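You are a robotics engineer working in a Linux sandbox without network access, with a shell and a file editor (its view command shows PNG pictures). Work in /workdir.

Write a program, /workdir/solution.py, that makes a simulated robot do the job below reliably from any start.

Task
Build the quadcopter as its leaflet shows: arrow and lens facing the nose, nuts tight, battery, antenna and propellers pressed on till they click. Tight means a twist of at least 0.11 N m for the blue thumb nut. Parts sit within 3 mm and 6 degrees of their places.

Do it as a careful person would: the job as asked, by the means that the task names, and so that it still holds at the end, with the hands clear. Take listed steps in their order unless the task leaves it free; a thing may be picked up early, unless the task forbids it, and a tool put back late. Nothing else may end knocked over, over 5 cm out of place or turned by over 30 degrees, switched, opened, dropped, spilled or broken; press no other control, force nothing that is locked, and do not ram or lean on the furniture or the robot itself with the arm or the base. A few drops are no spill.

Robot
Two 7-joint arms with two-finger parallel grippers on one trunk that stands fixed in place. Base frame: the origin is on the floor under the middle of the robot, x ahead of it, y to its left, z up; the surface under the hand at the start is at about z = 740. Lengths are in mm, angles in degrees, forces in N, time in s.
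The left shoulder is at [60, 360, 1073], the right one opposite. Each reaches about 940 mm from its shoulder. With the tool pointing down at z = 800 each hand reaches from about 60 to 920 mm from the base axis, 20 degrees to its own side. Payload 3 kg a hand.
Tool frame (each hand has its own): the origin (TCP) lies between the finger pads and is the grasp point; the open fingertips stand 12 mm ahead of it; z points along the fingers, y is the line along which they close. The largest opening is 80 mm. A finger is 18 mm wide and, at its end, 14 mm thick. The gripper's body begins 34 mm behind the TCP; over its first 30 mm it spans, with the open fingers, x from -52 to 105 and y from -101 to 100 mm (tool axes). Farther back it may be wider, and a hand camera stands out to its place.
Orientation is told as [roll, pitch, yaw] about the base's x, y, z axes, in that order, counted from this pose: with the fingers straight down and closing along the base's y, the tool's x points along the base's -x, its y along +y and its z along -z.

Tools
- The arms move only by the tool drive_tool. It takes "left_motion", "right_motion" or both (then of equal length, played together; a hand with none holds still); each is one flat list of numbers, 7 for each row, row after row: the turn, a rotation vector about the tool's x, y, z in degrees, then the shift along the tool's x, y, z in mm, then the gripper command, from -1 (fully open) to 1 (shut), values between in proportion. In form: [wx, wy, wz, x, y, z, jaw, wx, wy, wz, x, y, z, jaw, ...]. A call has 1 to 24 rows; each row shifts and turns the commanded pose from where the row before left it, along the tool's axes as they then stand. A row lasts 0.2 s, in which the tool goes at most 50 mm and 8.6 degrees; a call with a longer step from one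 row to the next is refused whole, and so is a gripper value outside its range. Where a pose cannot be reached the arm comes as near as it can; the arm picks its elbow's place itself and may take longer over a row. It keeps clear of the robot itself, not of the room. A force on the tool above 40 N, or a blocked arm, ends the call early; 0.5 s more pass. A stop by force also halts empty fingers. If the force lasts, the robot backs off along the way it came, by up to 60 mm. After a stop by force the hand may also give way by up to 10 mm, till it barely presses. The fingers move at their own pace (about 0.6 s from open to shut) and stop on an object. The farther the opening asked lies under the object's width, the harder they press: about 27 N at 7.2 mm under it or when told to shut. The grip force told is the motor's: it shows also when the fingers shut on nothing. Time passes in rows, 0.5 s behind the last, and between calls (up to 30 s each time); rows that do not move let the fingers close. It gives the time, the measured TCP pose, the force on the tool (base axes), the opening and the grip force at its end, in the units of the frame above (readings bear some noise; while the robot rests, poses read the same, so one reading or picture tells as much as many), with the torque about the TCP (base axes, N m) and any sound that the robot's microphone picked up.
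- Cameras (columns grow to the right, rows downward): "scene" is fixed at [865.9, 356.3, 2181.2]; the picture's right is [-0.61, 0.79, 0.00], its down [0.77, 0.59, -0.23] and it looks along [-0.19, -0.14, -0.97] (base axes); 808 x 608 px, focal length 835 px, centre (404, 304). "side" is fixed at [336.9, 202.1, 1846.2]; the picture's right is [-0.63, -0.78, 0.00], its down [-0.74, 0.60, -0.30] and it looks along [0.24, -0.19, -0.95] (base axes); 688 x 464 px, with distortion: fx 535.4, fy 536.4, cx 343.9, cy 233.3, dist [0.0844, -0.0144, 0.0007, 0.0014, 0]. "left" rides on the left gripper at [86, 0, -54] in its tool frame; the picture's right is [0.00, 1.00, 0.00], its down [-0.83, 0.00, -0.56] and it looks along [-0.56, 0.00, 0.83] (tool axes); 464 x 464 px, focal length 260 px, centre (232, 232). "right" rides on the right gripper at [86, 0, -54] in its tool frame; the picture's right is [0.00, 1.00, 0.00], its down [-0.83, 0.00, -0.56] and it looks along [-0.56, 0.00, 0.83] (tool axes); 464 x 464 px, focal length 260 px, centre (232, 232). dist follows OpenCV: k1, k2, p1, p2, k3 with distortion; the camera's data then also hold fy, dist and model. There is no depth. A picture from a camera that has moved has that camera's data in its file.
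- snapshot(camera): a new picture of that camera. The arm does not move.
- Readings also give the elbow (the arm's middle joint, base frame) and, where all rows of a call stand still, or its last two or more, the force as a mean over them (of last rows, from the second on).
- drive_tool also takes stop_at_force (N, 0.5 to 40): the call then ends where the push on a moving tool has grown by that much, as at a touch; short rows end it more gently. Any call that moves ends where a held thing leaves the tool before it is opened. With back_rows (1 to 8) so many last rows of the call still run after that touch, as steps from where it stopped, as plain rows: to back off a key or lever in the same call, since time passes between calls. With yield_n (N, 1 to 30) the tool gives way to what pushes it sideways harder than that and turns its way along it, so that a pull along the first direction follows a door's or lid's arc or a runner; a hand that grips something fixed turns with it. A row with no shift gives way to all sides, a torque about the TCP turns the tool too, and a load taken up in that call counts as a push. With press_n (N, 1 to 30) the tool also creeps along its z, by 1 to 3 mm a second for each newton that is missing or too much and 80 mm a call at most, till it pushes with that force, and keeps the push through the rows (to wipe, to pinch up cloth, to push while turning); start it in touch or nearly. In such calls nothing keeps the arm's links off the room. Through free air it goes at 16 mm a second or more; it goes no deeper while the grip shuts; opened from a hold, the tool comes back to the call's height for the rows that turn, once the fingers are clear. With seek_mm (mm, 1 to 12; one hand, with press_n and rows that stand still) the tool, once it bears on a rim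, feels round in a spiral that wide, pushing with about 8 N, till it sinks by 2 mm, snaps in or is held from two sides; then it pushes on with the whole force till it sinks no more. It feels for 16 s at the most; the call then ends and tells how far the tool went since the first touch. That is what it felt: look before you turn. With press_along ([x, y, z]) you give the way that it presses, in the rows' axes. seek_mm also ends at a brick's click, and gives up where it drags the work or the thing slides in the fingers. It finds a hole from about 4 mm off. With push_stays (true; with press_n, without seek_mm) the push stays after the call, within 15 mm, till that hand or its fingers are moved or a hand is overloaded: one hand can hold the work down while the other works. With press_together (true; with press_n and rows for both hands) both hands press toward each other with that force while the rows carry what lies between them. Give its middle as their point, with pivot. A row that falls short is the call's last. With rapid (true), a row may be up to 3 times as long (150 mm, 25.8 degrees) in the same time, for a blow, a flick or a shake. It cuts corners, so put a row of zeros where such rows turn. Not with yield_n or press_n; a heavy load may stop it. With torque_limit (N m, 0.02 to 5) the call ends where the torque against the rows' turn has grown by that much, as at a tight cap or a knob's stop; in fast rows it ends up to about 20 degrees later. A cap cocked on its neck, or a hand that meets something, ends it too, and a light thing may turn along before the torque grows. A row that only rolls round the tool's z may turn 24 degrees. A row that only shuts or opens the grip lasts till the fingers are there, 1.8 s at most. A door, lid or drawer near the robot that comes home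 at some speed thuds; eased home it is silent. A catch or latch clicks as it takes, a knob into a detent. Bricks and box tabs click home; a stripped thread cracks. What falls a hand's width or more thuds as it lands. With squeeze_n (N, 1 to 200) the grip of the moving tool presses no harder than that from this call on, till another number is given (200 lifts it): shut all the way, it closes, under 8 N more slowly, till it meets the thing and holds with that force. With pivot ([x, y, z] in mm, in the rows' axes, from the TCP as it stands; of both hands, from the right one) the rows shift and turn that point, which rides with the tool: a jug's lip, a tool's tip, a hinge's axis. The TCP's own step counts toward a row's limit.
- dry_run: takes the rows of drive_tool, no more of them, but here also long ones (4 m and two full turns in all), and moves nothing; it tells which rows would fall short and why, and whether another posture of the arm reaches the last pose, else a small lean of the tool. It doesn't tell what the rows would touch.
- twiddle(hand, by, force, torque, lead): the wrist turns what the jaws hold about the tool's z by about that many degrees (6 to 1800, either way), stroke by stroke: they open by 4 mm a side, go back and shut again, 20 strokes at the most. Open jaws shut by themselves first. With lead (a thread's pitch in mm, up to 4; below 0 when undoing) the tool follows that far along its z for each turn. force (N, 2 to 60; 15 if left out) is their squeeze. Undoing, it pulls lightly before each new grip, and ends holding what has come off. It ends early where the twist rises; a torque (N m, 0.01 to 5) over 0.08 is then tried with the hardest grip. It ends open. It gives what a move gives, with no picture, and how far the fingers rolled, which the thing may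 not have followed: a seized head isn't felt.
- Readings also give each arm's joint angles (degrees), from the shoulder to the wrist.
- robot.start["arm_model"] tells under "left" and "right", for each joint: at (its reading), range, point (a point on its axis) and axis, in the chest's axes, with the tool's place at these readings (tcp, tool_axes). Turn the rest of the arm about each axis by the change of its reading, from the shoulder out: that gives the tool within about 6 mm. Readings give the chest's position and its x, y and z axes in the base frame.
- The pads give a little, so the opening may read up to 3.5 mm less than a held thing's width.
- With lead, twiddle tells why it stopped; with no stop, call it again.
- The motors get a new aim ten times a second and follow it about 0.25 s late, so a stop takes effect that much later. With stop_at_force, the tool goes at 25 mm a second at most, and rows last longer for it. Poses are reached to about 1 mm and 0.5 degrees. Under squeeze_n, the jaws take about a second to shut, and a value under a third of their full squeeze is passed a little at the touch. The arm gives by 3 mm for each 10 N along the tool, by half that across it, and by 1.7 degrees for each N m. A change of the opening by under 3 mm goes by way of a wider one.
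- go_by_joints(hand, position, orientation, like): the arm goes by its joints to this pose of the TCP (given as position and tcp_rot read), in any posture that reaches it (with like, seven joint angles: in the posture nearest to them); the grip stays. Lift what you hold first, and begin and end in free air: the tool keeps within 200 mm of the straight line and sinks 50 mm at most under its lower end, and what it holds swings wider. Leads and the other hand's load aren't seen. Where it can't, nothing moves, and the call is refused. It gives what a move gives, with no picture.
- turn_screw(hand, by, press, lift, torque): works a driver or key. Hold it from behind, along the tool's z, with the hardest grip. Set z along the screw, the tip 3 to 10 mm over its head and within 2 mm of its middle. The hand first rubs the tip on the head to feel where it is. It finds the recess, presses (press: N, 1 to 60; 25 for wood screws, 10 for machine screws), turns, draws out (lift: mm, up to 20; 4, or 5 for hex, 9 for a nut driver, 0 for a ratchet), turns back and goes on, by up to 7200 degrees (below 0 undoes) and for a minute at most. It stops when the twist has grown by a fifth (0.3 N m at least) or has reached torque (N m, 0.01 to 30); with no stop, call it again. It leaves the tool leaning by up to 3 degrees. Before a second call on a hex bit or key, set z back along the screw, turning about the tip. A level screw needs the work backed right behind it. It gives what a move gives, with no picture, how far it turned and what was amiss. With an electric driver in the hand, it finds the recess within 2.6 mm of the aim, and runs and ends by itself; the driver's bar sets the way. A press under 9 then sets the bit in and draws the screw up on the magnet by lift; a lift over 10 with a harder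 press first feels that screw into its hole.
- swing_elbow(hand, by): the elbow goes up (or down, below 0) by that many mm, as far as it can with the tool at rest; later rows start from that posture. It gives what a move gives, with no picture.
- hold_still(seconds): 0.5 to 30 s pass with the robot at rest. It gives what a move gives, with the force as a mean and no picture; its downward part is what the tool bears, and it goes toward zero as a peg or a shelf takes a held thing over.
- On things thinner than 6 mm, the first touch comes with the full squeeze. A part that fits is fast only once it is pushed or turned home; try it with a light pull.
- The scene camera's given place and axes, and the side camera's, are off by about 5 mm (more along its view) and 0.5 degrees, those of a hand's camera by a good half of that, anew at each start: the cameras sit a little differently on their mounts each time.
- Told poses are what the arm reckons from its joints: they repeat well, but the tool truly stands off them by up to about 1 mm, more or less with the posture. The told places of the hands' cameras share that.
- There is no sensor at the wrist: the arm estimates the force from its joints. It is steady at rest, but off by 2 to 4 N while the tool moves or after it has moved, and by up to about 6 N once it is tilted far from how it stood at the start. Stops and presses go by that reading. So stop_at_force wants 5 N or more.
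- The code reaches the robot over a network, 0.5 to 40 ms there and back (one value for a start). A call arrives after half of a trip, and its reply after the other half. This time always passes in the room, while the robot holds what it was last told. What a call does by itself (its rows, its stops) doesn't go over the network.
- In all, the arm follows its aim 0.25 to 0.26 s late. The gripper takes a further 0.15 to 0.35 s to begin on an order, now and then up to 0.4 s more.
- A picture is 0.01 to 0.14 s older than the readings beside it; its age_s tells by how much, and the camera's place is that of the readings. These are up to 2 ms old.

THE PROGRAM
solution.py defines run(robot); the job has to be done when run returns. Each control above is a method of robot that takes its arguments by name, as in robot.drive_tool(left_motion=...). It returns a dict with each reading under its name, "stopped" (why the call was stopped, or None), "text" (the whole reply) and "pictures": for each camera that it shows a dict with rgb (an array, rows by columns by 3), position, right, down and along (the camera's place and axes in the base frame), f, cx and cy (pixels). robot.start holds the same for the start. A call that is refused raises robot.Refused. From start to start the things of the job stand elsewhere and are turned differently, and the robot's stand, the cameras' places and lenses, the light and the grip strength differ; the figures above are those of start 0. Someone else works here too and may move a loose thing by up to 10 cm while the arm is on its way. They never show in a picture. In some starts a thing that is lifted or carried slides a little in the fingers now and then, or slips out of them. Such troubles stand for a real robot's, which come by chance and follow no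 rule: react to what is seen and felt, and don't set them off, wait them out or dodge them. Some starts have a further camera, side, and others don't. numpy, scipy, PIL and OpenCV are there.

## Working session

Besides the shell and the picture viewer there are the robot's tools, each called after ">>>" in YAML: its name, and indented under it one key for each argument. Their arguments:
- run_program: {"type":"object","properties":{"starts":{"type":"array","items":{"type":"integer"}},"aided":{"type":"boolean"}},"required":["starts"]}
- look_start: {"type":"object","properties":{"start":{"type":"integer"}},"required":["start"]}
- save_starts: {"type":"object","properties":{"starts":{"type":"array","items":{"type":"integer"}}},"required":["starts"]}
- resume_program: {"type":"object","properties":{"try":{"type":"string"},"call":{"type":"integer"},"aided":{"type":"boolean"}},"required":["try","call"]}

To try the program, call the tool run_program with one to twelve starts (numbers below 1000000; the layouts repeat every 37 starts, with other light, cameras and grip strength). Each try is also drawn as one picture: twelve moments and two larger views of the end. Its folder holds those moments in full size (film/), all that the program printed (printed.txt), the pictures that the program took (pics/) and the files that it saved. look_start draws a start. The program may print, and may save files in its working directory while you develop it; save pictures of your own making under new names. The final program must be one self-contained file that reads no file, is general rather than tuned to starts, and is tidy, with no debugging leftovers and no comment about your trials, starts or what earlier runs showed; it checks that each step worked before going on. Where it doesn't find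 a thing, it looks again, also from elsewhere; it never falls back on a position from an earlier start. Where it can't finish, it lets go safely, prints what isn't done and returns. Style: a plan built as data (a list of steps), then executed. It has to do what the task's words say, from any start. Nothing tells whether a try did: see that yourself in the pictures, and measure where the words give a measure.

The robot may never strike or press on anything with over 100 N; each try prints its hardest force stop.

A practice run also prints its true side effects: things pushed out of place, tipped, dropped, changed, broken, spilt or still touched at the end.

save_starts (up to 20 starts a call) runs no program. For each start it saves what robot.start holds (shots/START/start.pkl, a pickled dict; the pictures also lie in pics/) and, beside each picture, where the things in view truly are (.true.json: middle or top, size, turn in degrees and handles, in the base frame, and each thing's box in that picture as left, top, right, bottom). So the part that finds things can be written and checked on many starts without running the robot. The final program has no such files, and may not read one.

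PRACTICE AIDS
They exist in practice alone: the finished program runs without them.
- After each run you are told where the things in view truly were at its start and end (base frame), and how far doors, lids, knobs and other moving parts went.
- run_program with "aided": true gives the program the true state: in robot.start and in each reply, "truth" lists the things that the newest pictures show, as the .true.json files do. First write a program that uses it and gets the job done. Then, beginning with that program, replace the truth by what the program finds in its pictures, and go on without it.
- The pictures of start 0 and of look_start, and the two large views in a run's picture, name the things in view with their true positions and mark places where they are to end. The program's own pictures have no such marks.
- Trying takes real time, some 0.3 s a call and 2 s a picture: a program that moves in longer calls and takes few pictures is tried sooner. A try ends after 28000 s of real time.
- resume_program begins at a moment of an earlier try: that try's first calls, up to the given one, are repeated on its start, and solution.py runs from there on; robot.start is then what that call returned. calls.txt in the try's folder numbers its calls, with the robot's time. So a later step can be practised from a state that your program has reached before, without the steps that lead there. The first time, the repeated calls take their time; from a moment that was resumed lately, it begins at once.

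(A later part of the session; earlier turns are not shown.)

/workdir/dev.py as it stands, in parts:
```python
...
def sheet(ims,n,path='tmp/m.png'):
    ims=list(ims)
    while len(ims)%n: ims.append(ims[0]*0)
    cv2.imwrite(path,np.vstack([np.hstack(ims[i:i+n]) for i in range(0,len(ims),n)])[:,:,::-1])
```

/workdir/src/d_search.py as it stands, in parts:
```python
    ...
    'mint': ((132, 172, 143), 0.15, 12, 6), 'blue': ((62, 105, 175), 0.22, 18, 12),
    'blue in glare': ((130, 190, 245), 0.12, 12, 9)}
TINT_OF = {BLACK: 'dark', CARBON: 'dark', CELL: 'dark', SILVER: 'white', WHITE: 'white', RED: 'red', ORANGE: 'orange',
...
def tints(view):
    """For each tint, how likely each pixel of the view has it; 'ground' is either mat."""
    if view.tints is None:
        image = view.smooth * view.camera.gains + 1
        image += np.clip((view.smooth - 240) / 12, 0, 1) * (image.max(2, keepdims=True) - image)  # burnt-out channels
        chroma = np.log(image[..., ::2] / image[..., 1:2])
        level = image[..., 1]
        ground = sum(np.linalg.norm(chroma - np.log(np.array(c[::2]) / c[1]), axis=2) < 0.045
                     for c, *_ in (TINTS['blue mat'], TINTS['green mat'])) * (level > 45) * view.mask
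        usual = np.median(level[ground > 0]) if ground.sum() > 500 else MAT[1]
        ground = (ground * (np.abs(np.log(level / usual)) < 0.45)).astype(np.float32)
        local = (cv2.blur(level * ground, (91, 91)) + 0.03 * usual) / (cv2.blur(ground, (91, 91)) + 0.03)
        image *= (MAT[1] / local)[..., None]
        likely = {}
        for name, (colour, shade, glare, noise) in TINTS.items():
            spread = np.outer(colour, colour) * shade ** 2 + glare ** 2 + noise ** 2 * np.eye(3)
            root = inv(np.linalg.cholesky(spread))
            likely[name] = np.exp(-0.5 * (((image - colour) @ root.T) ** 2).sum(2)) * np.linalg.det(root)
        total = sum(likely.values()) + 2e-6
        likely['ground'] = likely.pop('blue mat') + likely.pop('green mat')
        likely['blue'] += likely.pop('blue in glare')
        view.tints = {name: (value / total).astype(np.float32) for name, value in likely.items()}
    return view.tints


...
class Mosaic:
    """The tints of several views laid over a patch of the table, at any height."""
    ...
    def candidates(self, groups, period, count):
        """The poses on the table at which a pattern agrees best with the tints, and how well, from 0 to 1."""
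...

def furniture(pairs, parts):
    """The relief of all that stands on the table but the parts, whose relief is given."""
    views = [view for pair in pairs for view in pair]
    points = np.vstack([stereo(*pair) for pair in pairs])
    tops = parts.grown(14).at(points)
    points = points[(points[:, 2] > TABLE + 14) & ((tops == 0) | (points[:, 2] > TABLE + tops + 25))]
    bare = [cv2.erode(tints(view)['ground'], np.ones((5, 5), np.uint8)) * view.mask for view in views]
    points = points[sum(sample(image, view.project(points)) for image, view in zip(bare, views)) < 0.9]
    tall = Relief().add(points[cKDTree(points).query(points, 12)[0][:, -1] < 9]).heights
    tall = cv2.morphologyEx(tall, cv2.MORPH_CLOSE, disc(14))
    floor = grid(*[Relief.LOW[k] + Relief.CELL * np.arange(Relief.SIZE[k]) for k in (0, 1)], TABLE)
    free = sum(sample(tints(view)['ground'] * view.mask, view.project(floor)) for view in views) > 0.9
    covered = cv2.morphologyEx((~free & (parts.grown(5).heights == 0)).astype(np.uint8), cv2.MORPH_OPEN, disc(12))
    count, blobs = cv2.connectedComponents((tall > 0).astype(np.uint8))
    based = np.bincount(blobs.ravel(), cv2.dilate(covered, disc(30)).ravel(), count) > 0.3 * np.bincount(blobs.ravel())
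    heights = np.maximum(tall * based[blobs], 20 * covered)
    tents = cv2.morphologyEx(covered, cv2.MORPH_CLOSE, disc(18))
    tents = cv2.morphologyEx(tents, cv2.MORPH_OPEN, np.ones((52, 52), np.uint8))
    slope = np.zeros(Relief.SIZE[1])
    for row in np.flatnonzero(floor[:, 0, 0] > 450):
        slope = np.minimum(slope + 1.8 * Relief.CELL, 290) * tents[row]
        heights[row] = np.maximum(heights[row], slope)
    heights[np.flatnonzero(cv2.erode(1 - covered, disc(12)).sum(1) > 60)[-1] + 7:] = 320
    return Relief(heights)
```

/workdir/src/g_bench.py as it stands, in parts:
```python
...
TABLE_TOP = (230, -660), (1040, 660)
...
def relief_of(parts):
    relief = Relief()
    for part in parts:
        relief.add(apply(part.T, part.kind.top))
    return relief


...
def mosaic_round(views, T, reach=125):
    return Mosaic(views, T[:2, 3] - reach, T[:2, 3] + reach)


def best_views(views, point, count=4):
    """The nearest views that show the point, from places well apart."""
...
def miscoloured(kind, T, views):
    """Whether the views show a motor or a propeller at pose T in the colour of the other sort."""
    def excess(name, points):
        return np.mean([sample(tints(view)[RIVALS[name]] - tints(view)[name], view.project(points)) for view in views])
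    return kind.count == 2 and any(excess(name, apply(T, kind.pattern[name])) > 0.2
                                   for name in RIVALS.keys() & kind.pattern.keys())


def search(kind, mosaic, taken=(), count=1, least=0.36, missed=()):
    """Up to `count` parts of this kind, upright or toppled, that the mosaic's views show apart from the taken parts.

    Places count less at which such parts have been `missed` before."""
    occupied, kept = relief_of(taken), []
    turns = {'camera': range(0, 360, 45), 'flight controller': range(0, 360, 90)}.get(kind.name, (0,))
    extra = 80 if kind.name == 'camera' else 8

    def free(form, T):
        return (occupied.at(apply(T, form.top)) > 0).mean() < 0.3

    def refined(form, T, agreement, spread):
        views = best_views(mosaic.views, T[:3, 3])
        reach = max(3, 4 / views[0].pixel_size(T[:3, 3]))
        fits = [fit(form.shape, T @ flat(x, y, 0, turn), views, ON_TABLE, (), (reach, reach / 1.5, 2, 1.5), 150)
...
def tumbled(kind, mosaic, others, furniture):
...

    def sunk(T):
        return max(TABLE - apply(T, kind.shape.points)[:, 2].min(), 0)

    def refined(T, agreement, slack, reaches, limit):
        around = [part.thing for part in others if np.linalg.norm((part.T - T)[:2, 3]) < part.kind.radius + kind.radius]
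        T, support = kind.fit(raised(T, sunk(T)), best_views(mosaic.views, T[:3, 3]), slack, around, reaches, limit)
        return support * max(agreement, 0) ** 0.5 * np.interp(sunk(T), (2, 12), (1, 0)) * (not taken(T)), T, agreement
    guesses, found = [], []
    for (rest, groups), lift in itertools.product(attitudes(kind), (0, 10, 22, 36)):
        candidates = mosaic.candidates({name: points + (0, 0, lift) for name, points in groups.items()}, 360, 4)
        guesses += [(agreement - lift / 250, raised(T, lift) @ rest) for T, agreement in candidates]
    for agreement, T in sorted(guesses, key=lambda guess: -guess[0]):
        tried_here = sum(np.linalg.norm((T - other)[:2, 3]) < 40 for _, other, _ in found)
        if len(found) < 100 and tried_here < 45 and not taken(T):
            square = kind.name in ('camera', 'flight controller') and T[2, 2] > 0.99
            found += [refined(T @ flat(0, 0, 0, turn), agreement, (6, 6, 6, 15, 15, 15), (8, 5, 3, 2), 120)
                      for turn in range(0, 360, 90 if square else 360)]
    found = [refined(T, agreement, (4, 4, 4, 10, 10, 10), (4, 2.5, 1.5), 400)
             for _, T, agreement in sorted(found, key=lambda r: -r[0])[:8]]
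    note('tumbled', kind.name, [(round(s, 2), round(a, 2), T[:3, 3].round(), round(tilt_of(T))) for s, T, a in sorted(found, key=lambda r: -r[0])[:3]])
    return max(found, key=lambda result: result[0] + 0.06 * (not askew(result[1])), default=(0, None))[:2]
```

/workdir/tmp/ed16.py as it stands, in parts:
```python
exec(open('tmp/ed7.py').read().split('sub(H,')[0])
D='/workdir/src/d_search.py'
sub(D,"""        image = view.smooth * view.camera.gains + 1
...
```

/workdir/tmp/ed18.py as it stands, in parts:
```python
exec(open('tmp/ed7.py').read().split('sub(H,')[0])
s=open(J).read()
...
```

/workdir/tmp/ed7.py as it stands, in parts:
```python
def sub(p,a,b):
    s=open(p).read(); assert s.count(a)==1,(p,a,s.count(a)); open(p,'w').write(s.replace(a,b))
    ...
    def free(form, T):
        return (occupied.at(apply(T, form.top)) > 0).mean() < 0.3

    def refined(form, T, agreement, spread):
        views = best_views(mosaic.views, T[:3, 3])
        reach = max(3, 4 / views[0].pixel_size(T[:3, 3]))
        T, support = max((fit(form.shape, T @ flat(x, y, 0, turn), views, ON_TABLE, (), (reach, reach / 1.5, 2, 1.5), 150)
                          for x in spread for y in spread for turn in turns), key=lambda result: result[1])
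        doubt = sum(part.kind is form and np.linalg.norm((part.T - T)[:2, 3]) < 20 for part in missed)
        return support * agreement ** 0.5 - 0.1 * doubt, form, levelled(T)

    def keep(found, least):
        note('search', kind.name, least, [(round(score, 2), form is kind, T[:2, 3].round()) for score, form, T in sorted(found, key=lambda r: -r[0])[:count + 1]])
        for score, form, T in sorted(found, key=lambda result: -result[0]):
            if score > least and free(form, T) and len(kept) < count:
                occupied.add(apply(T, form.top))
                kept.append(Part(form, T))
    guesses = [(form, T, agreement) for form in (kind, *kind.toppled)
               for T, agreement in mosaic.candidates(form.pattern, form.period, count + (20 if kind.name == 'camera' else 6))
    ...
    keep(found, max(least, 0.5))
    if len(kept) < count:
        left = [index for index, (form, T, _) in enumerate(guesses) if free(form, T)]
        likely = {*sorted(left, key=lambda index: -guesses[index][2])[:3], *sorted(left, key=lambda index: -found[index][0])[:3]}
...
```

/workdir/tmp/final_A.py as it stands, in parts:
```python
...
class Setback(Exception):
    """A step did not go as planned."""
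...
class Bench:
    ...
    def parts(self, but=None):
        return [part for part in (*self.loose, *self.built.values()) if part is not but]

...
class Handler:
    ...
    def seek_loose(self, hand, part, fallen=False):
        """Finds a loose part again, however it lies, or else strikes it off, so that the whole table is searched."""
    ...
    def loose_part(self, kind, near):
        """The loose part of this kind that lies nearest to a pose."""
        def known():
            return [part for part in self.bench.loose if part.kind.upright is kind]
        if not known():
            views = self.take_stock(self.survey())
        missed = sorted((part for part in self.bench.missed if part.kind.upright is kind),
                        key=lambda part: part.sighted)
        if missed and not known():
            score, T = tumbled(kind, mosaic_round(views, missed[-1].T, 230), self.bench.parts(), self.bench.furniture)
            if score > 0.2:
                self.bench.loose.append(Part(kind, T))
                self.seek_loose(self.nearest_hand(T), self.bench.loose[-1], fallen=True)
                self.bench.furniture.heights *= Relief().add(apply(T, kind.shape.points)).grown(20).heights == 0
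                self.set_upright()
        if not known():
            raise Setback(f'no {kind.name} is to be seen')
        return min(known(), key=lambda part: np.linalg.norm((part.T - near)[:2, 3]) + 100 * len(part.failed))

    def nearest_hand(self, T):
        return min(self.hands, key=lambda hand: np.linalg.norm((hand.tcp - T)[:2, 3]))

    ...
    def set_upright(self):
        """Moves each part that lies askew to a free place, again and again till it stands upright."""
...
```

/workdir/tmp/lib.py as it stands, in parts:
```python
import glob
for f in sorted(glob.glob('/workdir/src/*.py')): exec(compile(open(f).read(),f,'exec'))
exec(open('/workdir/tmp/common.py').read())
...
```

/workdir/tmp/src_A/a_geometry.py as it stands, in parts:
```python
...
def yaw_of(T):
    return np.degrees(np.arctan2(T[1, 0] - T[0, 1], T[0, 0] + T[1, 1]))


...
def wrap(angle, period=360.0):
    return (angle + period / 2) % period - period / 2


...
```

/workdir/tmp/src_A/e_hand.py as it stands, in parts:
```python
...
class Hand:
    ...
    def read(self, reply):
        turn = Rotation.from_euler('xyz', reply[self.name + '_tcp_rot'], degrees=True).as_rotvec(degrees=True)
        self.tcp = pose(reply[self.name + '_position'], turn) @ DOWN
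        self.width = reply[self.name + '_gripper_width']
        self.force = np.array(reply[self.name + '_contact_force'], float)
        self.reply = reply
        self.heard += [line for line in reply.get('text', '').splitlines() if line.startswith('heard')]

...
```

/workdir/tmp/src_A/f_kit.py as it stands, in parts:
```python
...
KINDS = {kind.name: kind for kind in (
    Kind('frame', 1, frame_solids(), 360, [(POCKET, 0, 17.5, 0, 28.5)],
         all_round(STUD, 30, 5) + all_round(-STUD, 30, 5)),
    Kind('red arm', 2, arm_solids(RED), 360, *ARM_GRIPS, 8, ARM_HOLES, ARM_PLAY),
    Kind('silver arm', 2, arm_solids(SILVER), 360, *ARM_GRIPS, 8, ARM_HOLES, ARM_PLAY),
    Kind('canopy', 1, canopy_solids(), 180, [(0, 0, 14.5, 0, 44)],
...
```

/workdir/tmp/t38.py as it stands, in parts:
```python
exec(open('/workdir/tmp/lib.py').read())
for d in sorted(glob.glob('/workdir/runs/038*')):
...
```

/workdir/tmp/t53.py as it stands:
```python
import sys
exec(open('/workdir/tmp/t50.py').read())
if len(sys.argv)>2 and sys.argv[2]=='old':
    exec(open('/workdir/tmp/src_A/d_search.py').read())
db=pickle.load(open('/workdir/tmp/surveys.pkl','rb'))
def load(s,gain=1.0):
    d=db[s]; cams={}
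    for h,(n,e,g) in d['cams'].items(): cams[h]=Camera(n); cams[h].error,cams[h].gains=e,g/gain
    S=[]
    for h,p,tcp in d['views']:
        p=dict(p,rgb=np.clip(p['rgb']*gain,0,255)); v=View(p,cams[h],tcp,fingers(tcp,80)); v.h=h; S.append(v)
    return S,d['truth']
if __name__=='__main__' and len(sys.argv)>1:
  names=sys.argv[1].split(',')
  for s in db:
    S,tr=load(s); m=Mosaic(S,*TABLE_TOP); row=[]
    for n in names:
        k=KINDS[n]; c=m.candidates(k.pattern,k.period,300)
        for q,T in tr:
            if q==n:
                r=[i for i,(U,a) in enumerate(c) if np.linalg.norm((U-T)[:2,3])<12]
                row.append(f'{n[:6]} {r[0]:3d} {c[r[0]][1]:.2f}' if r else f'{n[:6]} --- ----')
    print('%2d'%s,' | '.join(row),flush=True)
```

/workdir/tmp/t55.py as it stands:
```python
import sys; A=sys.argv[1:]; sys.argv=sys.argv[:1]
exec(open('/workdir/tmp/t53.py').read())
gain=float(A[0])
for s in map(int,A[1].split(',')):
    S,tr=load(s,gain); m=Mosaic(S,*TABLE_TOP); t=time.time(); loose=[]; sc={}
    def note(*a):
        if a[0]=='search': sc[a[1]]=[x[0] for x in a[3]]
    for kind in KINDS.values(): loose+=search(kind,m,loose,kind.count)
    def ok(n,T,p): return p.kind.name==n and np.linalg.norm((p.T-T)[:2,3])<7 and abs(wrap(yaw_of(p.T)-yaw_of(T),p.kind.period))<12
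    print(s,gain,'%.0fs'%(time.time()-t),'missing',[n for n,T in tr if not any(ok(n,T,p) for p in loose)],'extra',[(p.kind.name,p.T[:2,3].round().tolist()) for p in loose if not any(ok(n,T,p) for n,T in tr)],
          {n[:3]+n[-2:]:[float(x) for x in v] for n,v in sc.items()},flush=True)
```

View /workdir/tmp/sheet.png

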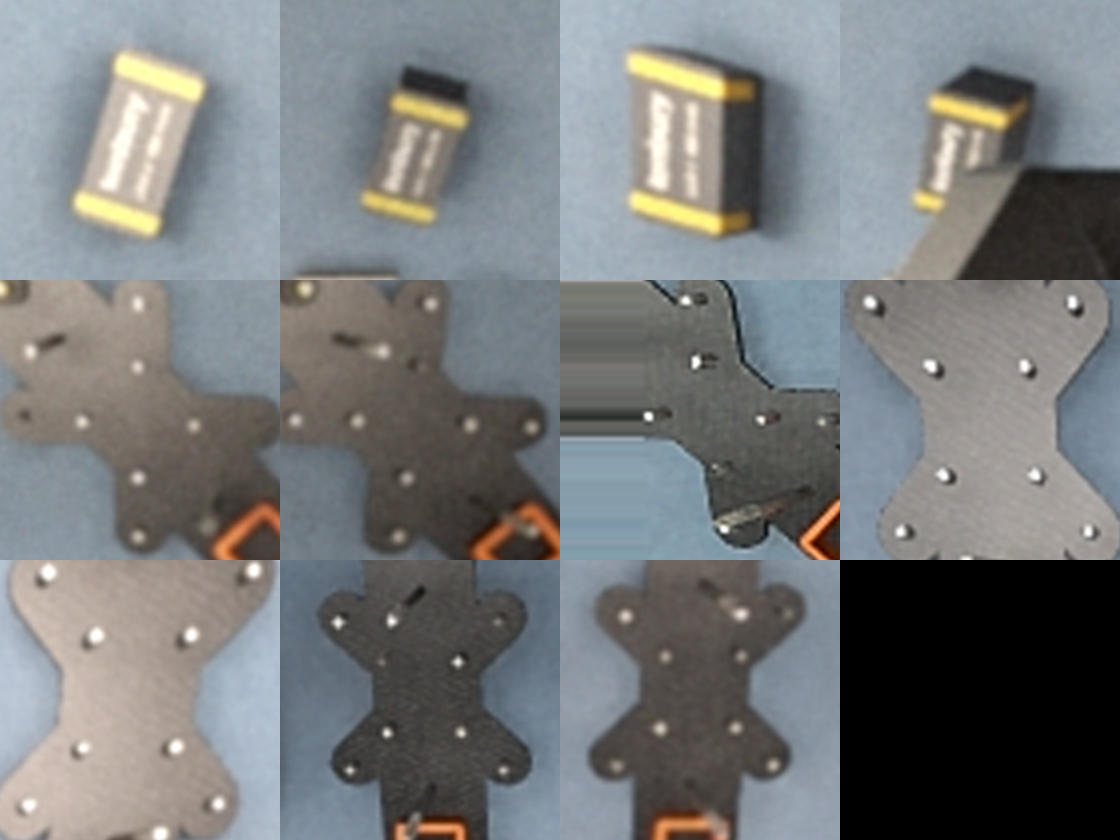

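```bash
cd /workdir && cat tmp/o1.txt tmp/o2.txt | cut -c1-520 | tail -n +3; pkill -f t55.py; cp src/d_search.py tmp/d_search_B.py; cat > tmp/ed19.py <<'EOF'
exec(open('tmp/ed7.py').read().split('sub(H,')[0])
D='/workdir/src/d_search.py'
sub(D,"""    'blue in glare': ((130, 190, 245), 0.12, 12, 9)}""","""    'blue in glare': ((130, 190, 245), 0.12, 12, 9), 'yellow in glare': ((205, 200, 140), 0.15, 15, 9),
    'orange in glare': ((205, 155, 115), 0.15, 15, 9), 'dark in glare': ((120, 124, 130), 0.15, 15, 8)}""")
sub(D,"""        likely['blue'] += likely.pop('blue in glare')
""","""        for name in ('blue', 'yellow', 'orange', 'dark'):
            likely[name] += likely.pop(name + ' in glare')
""")
s=open(G).read()
a=s.index("    guesses = [(form, T, agreement) for form in (kind, *kind.toppled)")
b=s.index("    if len(kept) < count:\n        left =")
s=s[:a]+'''    guesses, found = [], []
    ranked = [(form, mosaic.candidates(form.pattern, form.period, 120)) for form in (kind, *kind.toppled)]
    for some in (slice(count + extra), slice(count + extra, None)):
        if len(kept) < count:
            guesses += [(form, T, agreement) for form, candidates in ranked for T, agreement in candidates[some]
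                        if agreement > 0.35 and free(form, T) and (views := best_views(mosaic.views, T[:3, 3]))
                        and not miscoloured(form, T, views)]
            found += [refined(*guess, (0,)) for guess in guesses[len(found):]]
            keep(found, max(least, 0.5))
'''+s[b:]
s=s.replace("extra = 80 if kind.name == 'camera' else 8","extra = 30 if kind.name == 'camera' else 8")
open(G,'w').write(s)
EOF
python tmp/ed19.py; cat > tmp/t59.py <<'EOF'
import sys; A=sys.argv[1:]; sys.argv=sys.argv[:1]
exec(open('/workdir/tmp/t53.py').read())
if A[0]!='new': exec(open(A[0]).read())
R={}
for s in (26,31,23,6,13,58,27,11,17,22,4,61,7,16):
    S,tr=load(s)
    for n,T in tr:
        k=KINDS[n]; R.setdefault(n,[]).append(mosaic_round(S,T,8).candidates(k.pattern,k.period,1)[0][1])
for n,v in R.items(): print('%-18s'%n,'min %.2f mean %.2f'%(min(v),np.mean(v)),np.array(v[:4]))
EOF
(python tmp/t59.py tmp/d_search_B.py > tmp/o1.txt &); time python tmp/t59.py new > tmp/o2.txt; sleep 2; paste tmp/o1.txt tmp/o2.txt
```

```text
22 1.0 34s missing [] extra [('antenna', [527.0, -326.0])] {'frame': [0.5, 0.49], 'redrm': [0.61, 0.59, 0.14], 'silrm': [0.69, 0.64, 0.13], 'canpy': [0.75, 0.09], 'powrd': [0.65, 0.11], 'batry': [0.54, 0.1], 'oraer': [0.6, 0.5, 0.5], 'greer': [0.64, 0.6, 0.08], 'flier': [0.79, 0.29], 'antna': [0.68, 0.27], 'nutut': [0.54, 0.52, 0.0], 'camra': [0.5, 0.5]}
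13 1.0 27s missing [] extra [('antenna', [616.0, -403.0])] {'frame': [0.39, 0.39], 'redrm': [0.7, 0.58, 0.12], 'silrm': [0.71, 0.71, 0.18], 'canpy': [0.72, 0.07], 'powrd': [0.49, 0.49], 'batry': [0.69], 'oraer': [0.83, 0.63, 0.17], 'greer': [0.79, 0.75, 0.21], 'flier': [0.86, 0.3], 'antna': [0.77, 0.0], 'nutut': [0.95, 0.93, 0.27], 'camra': [0.79, 0.4]}
58 1.0 27s missing [] extra [('antenna', [701.0, -359.0])] {'frame': [0.51], 'redrm': [0.74, 0.48, 0.48], 'silrm': [0.69, 0.61, 0.19], 'canpy': [0.86, 0.06], 'powrd': [0.67, 0.08], 'batry': [0.63, 0.0], 'oraer': [0.61, 0.55, 0.16], 'greer': [0.7, 0.58, 0.2], 'flier': [0.86, 0.18], 'antna': [0.77, 0.03], 'nutut': [0.9, 0.89, 0.31], 'camra': [0.82, 0.44]}
26 12s true [(0.56, 6, -1)] false [(0.44, 8, [389.0, 642.0]), (0.3, 0, [797.0, -562.0]), (0.29, 25, [801.0, 106.0])]
31 11s true [(0.64, 2, -2)] false [(0.32, 6, [737.0, -638.0]), (0.31, 38, [445.0, 524.0]), (0.28, 46, [861.0, 18.0])]
23 14s true [(0.66, 0, -1)] false [(0.32, 40, [1042.0, 131.0]), (0.27, 34, [578.0, -656.0]), (0.27, 17, [769.0, 213.0])]
6 12s true [(0.65, 1, -1)] false [(0.27, 53, [837.0, 263.0]), (0.27, 37, [754.0, -552.0]), (0.27, 5, [271.0, -392.0])]
frame              min 0.54 mean 0.69 [0.56 0.54 0.64 0.7 ]	frame              min 0.79 mean 0.87 [0.85 0.79 0.9  0.87]
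red arm            min 0.75 mean 0.86 [0.87 0.9  0.86 0.86]	red arm            min 0.75 mean 0.86 [0.87 0.89 0.82 0.89]
silver arm         min 0.77 mean 0.87 [0.85 0.92 0.79 0.86]	silver arm         min 0.60 mean 0.81 [0.76 0.91 0.61 0.87]
power board        min 0.48 mean 0.92 [0.8  0.9  0.79 1.  ]	power board        min 0.48 mean 0.91 [0.8  0.9  0.79 1.  ]
flight controller  min 0.75 mean 0.86 [0.75 0.88 0.96 0.86]	flight controller  min 0.75 mean 0.86 [0.75 0.87 0.95 0.85]
camera             min 0.76 mean 0.85 [0.76 0.82 0.88 0.87]	camera             min 0.79 mean 0.87 [0.79 0.86 0.89 0.87]
canopy             min 0.92 mean 0.95 [0.93 0.94 0.96 0.94]	canopy             min 0.91 mean 0.94 [0.92 0.93 0.95 0.93]
orange propeller   min 0.61 mean 0.69 [0.66 0.61 0.69 0.66]	orange propeller   min 0.64 mean 0.75 [0.74 0.68 0.77 0.84]
green propeller    min 0.74 mean 0.86 [0.8  0.74 0.83 0.77]	green propeller    min 0.71 mean 0.84 [0.77 0.71 0.78 0.73]
nut                min 0.86 mean 0.94 [0.94 0.96 0.96 0.95]	nut                min 0.85 mean 0.93 [0.94 0.96 0.96 0.95]
battery            min 0.45 mean 0.72 [0.67 0.45 0.71 0.73]	battery            min 0.77 mean 0.84 [0.8  0.87 0.86 0.88]
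real	1m39.941s
user	1m5.965s
sys	0m0.650s
```

```bash
cd /workdir && cat > tmp/ed20.py <<'EOF'
exec(open('tmp/ed7.py').read().split('sub(H,')[0])
D='/workdir/src/d_search.py'
sub(D,"""        for name in ('blue', 'yellow', 'orange', 'dark'):
""","""        likely['white'] += 0.45 * likely['dark in glare']  # bare metal in shade looks the same
        for name in ('blue', 'yellow', 'orange', 'dark'):
""")
EOF
python tmp/ed20.py; cat > tmp/t60.py <<'EOF'
import sys; A=sys.argv[1:]; sys.argv=sys.argv[:1]
exec(open('/workdir/tmp/t53.py').read())
OLD={}; exec(open('/workdir/tmp/lib.py').read().replace('/workdir/src/','/workdir/tmp/src_A/').replace("exec(compile(open(f).read(),f,'exec'))","exec(compile(open(f).read(),f,'exec'),OLD)").split('\nexec(open')[0])
gain=float(A[0]); ims=[]
for s in map(int,A[1].split(',')):
    S,tr=load(s,gain); m=Mosaic(S,*TABLE_TOP); t=time.time(); loose=[]; sc={}
    def note(*a):
        if a[0]=='search': sc[a[1]]=[x[0] for x in a[3]]
    for kind in KINDS.values(): loose+=search(kind,m,loose,kind.count)
    t=time.time()-t
    def ok(n,T,p): return p.kind.name==n and np.linalg.norm((p.T-T)[:2,3])<7 and abs(wrap(yaw_of(p.T)-yaw_of(T),p.kind.period))<12
    pairs=[(S[4*i+j],S[4*i+j+2]) for i in range(4) for j in range(2)]
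    new=furniture(pairs,relief_of(loose)).heights
    for v in S: v.tints=None
    old=OLD['furniture'](pairs,relief_of(loose)).heights
    im=np.full(new.shape+(3,),255,np.uint8); im[(new>0)&(old>0)]=150; im[(new>0)&(old==0)]=(255,0,0); im[(new==0)&(old>0)]=(0,0,255); im[relief_of(loose).heights>0]=(0,160,0)
    cv2.imwrite(f'/workdir/tmp/furn_{s}_{gain}.png',im[::-1,::-1,::-1])
    print(s,gain,'%.0fs'%t,'missing',[n for n,T in tr if not any(ok(n,T,p) for p in loose)],'extra',[(p.kind.name,p.T[:2,3].round().tolist()) for p in loose if not any(ok(n,T,p) for n,T in tr)],
          ' '.join(n[:3]+':'+'/'.join('%d'%(100*x) for x in v) for n,v in sc.items()),flush=True)
EOF
export OMP_NUM_THREADS=1 OPENBLAS_NUM_THREADS=1; (python tmp/t60.py 1.0 26,23,13,11,17,4 > tmp/o1.txt 2>&1 &); time python tmp/t60.py 1.0 31,22,6,61,7,16 > tmp/o2.txt; sleep 8; cat tmp/o1.txt tmp/o2.txt
```

```text
26 1.0 44s missing [] extra [('antenna', [468.0, -115.0])] fra:54/11 red:72/67/8 sil:70/61/30 can:80/4 pow:70/8 bat:59/19 ora:68/57/18 gre:44/44/44 fli:77/23 ant:51/0 nut:76/70/26 cam:50/50
23 1.0 18s missing [] extra [('antenna', [668.0, -91.0])] fra:57/10 red:68/56/25 sil:67/65/17 can:79/6 pow:56/7 bat:70/24 ora:82/75/14 gre:72/62/19 fli:90/11 ant:62/2 nut:81/80/0 cam:69/27
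13 1.0 22s missing [] extra [('antenna', [616.0, -403.0])] fra:48/47 red:71/57/12 sil:71/69/25 can:72/7 pow:48/48 bat:79/19 ora:88/69/16 gre:78/75/22 fli:86/28 ant:77/0 nut:95/93/26 cam:80/40
11 1.0 17s missing [] extra [('antenna', [648.0, -64.0])] fra:64/10 red:69/51/14 sil:62/59/17 can:73/5 pow:56/10 bat:56/14 ora:78/51/12 gre:76/51/16 fli:63/19 ant:61/18 nut:79/72/5 cam:65/27
17 1.0 20s missing [] extra [('antenna', [688.0, -376.0])] fra:63/9 red:66/48/48 sil:68/61/21 can:79/7 pow:70/11 bat:55/16 ora:66/63/17 gre:88/82/17 fli:77/23 ant:77/2 nut:75/70/0 cam:74/30
31 1.0 19s missing [] extra [('antenna', [668.0, -230.0])] fra:51/6 red:51/51/23 sil:56/52/21 can:69/4 pow:61/13 bat:65/15 ora:79/56/15 gre:56/54/5 fli:85/21 ant:63/28 nut:79/76/16 cam:74/30
22 1.0 19s missing [] extra [('antenna', [527.0, -326.0])] fra:53/6 red:61/60/14 sil:68/62/15 can:74/9 pow:64/11 bat:55/15 ora:63/53/12 gre:63/60/9 fli:79/28 ant:67/27 nut:54/52/0 cam:51/27
6 1.0 19s missing [] extra [('antenna', [868.0, -256.0])] fra:65/6 red:63/52/23 sil:68/64/18 can:78/6 pow:67/11 bat:73/17 ora:70/43/43 gre:70/62/14 fli:77/22 ant:67/38 nut:90/80/2 cam:66/28
61 1.0 20s missing [] extra [('antenna', [584.0, -315.0])] fra:68/13 red:71/60/12 sil:66/61/20 can:84/5 pow:67/8 bat:61/18 ora:79/62/12 gre:71/64/16 fli:83/12 ant:50/50 nut:82/72/15 cam:78/30
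7 1.0 17s missing [] extra [('antenna', [666.0, -329.0])] fra:66/10 red:72/64/16 sil:69/64/22 can:78/10 pow:69/8 bat:72/21 ora:86/85/15 gre:80/68/25 fli:88/23 ant:81/24 nut:94/82/17 cam:69/41
16 1.0 29s missing [] extra [('antenna', [446.0, -71.0])] fra:64/8 red:55/52/17 sil:55/47/47 can:71/9 pow:46/46 bat:68/17 ora:77/68/14 gre:80/70/11 fli:48/47 ant:59/22 nut:83/78/27 cam:63/41
real	2m36.212s
user	2m28.533s
sys	0m3.596s
```

```bash
cd /workdir && tail -1 tmp/o1.txt; python -c "
import cv2,glob,numpy as np
f=[f'tmp/furn_{s}_1.0.png' for s in (26,31,23,13,11,22)]
ims=[cv2.imread(x) for x in f]
cv2.imwrite('tmp/sheet.png',np.vstack([np.hstack(ims[i:i+2]) for i in (0,2,4)]))"; python final.py; (python tmp/t60.py 1.15 26,31 > tmp/o1.txt 2>&1 &); timeout 200 python tmp/t18.py 3 2>&1 | tail -5 | cut -c1-300
```

```text
4 1.0 15s missing [] extra [('antenna', [931.0, -365.0])] fra:63/9 red:75/66/19 sil:73/56/16 can:82/8 pow:69/7 bat:64/18 ora:81/65/22 gre:80/75/10 fli:73/12 ant:81/24 nut:89/84/22 cam:70/37
undefined []
unused ['lay', 'lay_out', '_', 'run', 'explore', 'screw', '__init__', 'inspect', 'tighten']
attrs unused set()
local explore ['step']
local inspect ['step']
2108 lines; over 130: 0 over 120: 0 max 120
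3 17
    push green propeller [ 812. -271.] cost 12 lean 15 open 80 [-13. -48.   0.] [ 3.  3.  0.  0.  0. 39.]
    site [390.  10.] moves 3 cpu 24
```

View /workdir/tmp/sheet.png

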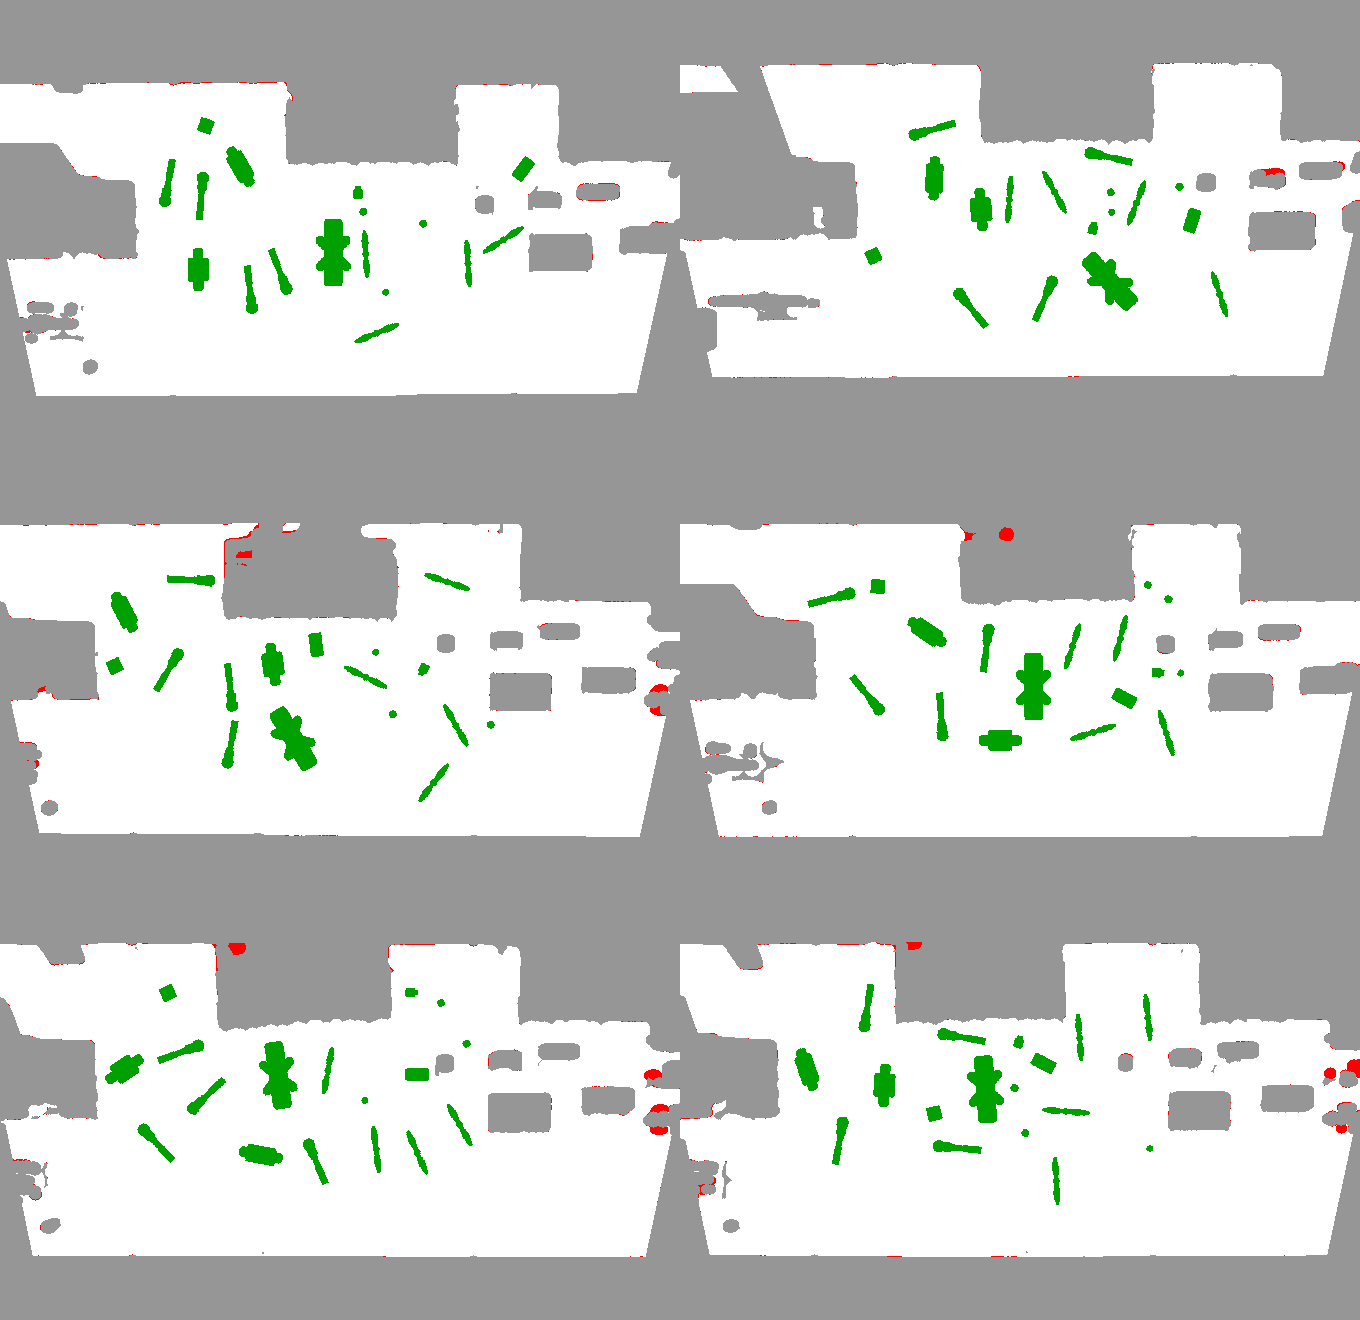

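```bash
cd /workdir && sleep 25; cat tmp/o1.txt; cp solution.py tmp/final_B.py; python -c "import solution; print('import ok')"; grep -n "note(" solution.py | head
```

```text
26 1.15 22s missing ['green propeller'] extra [('antenna', [469.0, -115.0])] fra:52/7 red:72/66/8 sil:71/62/30 can:80 pow:71/7 bat:57/18 ora:62/50/14 gre:37/36/34 fli:81/22 ant:50/46 nut:66/65/26 cam:56/45
31 1.15 19s missing [] extra [('antenna', [668.0, -230.0])] fra:51/6 red:51/50/50 sil:56/53/19 can:67/4 pow:62/12 bat:60/14 ora:65/54/14 gre:51/50/50 fli:81/20 ant:61/27 nut:78/77/16 cam:68/31
import ok
```

```bash
cd /workdir && cat > tmp/ed21.py <<'EOF'
exec(open('tmp/ed7.py').read().split('sub(H,')[0])
sub(H,"""        if not known():
            raise Setback(f'no {kind.name} is to be seen')
""","""        if not known():
            for faint in search(kind, Mosaic(views, *TABLE_TOP), self.bench.parts(), 1, 0.2, self.bench.missed):
                self.bench.loose.append(faint)
                self.seek_loose(self.nearest_hand(faint.T), faint)
            self.set_upright()
        if not known():
            raise Setback(f'no {kind.name} is to be seen')
""")
EOF
python tmp/ed21.py && python final.py && cp solution.py tmp/final_B.py && python -c "import solution; print('import ok')" && diff tmp/final_A.py solution.py
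```

```text
undefined []
unused ['__init__', '_', 'inspect', 'run', 'screw', 'lay_out', 'explore', 'lay', 'tighten']
attrs unused set()
local explore ['step']
local inspect ['step']
2113 lines; over 130: 0 over 120: 0 max 120
import ok
512c512,513
<     'blue in glare': ((130, 190, 245), 0.12, 12, 9)}
---
>     'blue in glare': ((130, 190, 245), 0.12, 12, 9), 'yellow in glare': ((205, 200, 140), 0.15, 15, 9),
>     'orange in glare': ((205, 155, 115), 0.15, 15, 9), 'dark in glare': ((120, 124, 130), 0.15, 15, 8)}
531a533
>         image += np.clip((view.smooth - 240) / 12, 0, 1) * (image.max(2, keepdims=True) - image)  # burnt-out channels
547c549,551
<         likely['blue'] += likely.pop('blue in glare')
---
>         likely['white'] += 0.45 * likely['dark in glare']  # bare metal in shade looks the same
>         for name in ('blue', 'yellow', 'orange', 'dark'):
>             likely[name] += likely.pop(name + ' in glare')
1114c1118
<     extra = 20 if kind.name == 'camera' else 6
---
>     extra = 30 if kind.name == 'camera' else 8
1133,1138c1137,1145
<     guesses = [(form, T, agreement) for form in (kind, *kind.toppled)
<                for T, agreement in mosaic.candidates(form.pattern, form.period, count + extra)
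<                if agreement > 0.4 and free(form, T) and (views := best_views(mosaic.views, T[:3, 3]))
<                and not miscoloured(form, T, views)]
<     found = [refined(*guess, (0,)) for guess in guesses]
<     keep(found, max(least, 0.5))
---
>     guesses, found = [], []
>     ranked = [(form, mosaic.candidates(form.pattern, form.period, 120)) for form in (kind, *kind.toppled)]
>     for some in (slice(count + extra), slice(count + extra, None)):
>         if len(kept) < count:
>             guesses += [(form, T, agreement) for form, candidates in ranked for T, agreement in candidates[some]
>                         if agreement > 0.35 and free(form, T) and (views := best_views(mosaic.views, T[:3, 3]))
>                         and not miscoloured(form, T, views)]
>             found += [refined(*guess, (0,)) for guess in guesses[len(found):]]
>             keep(found, max(least, 0.5))
1529a1537,1541
>             for faint in search(kind, Mosaic(views, *TABLE_TOP), self.bench.parts(), 1, 0.2, self.bench.missed):
>                 self.bench.loose.append(faint)
>                 self.seek_loose(self.nearest_hand(faint.T), faint)
>             self.set_upright()
>         if not known():
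1771a1784,1785
>             if not part.sighted:
>                 self.seek_loose(self.nearest_hand(part.T), part)
1893c1907
<         parts = list(self.bench.built.values())
---
>         parts, fits = list(self.bench.built.values()), []
1895,1899c1909,1917
<         supports = fit_together(parts, views)
<         if np.concatenate([[0], *supports]).mean() > 0.45:
<             self.site = parts[0].T
<             return dict(zip(self.bench.built, supports))
<         for part, T in zip(parts, before):
---
>         for _ in range(2):
>             supports = fit_together(parts, views)
>             fits.append((np.concatenate([[0], *supports]).mean(), supports, [part.T for part in parts]))
>             if all(len(support) < 30 or sits(part, support, 0.35) for part, support in zip(parts[1:], supports[1:])):
>                 break
>             for part in parts[1:]:  # glare can draw a part to a wrong edge, so the next fit starts from the seats
>                 part.T = part.base.T @ part.seat
>         overall, supports, poses = max(fits, key=lambda result: result[0])
>         for part, T in zip(parts, poses if overall > 0.45 else before):
1901c1919,1920
<         return None
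---
>         self.site = parts[0].T
>         return dict(zip(self.bench.built, supports)) if overall > 0.45 else None
```

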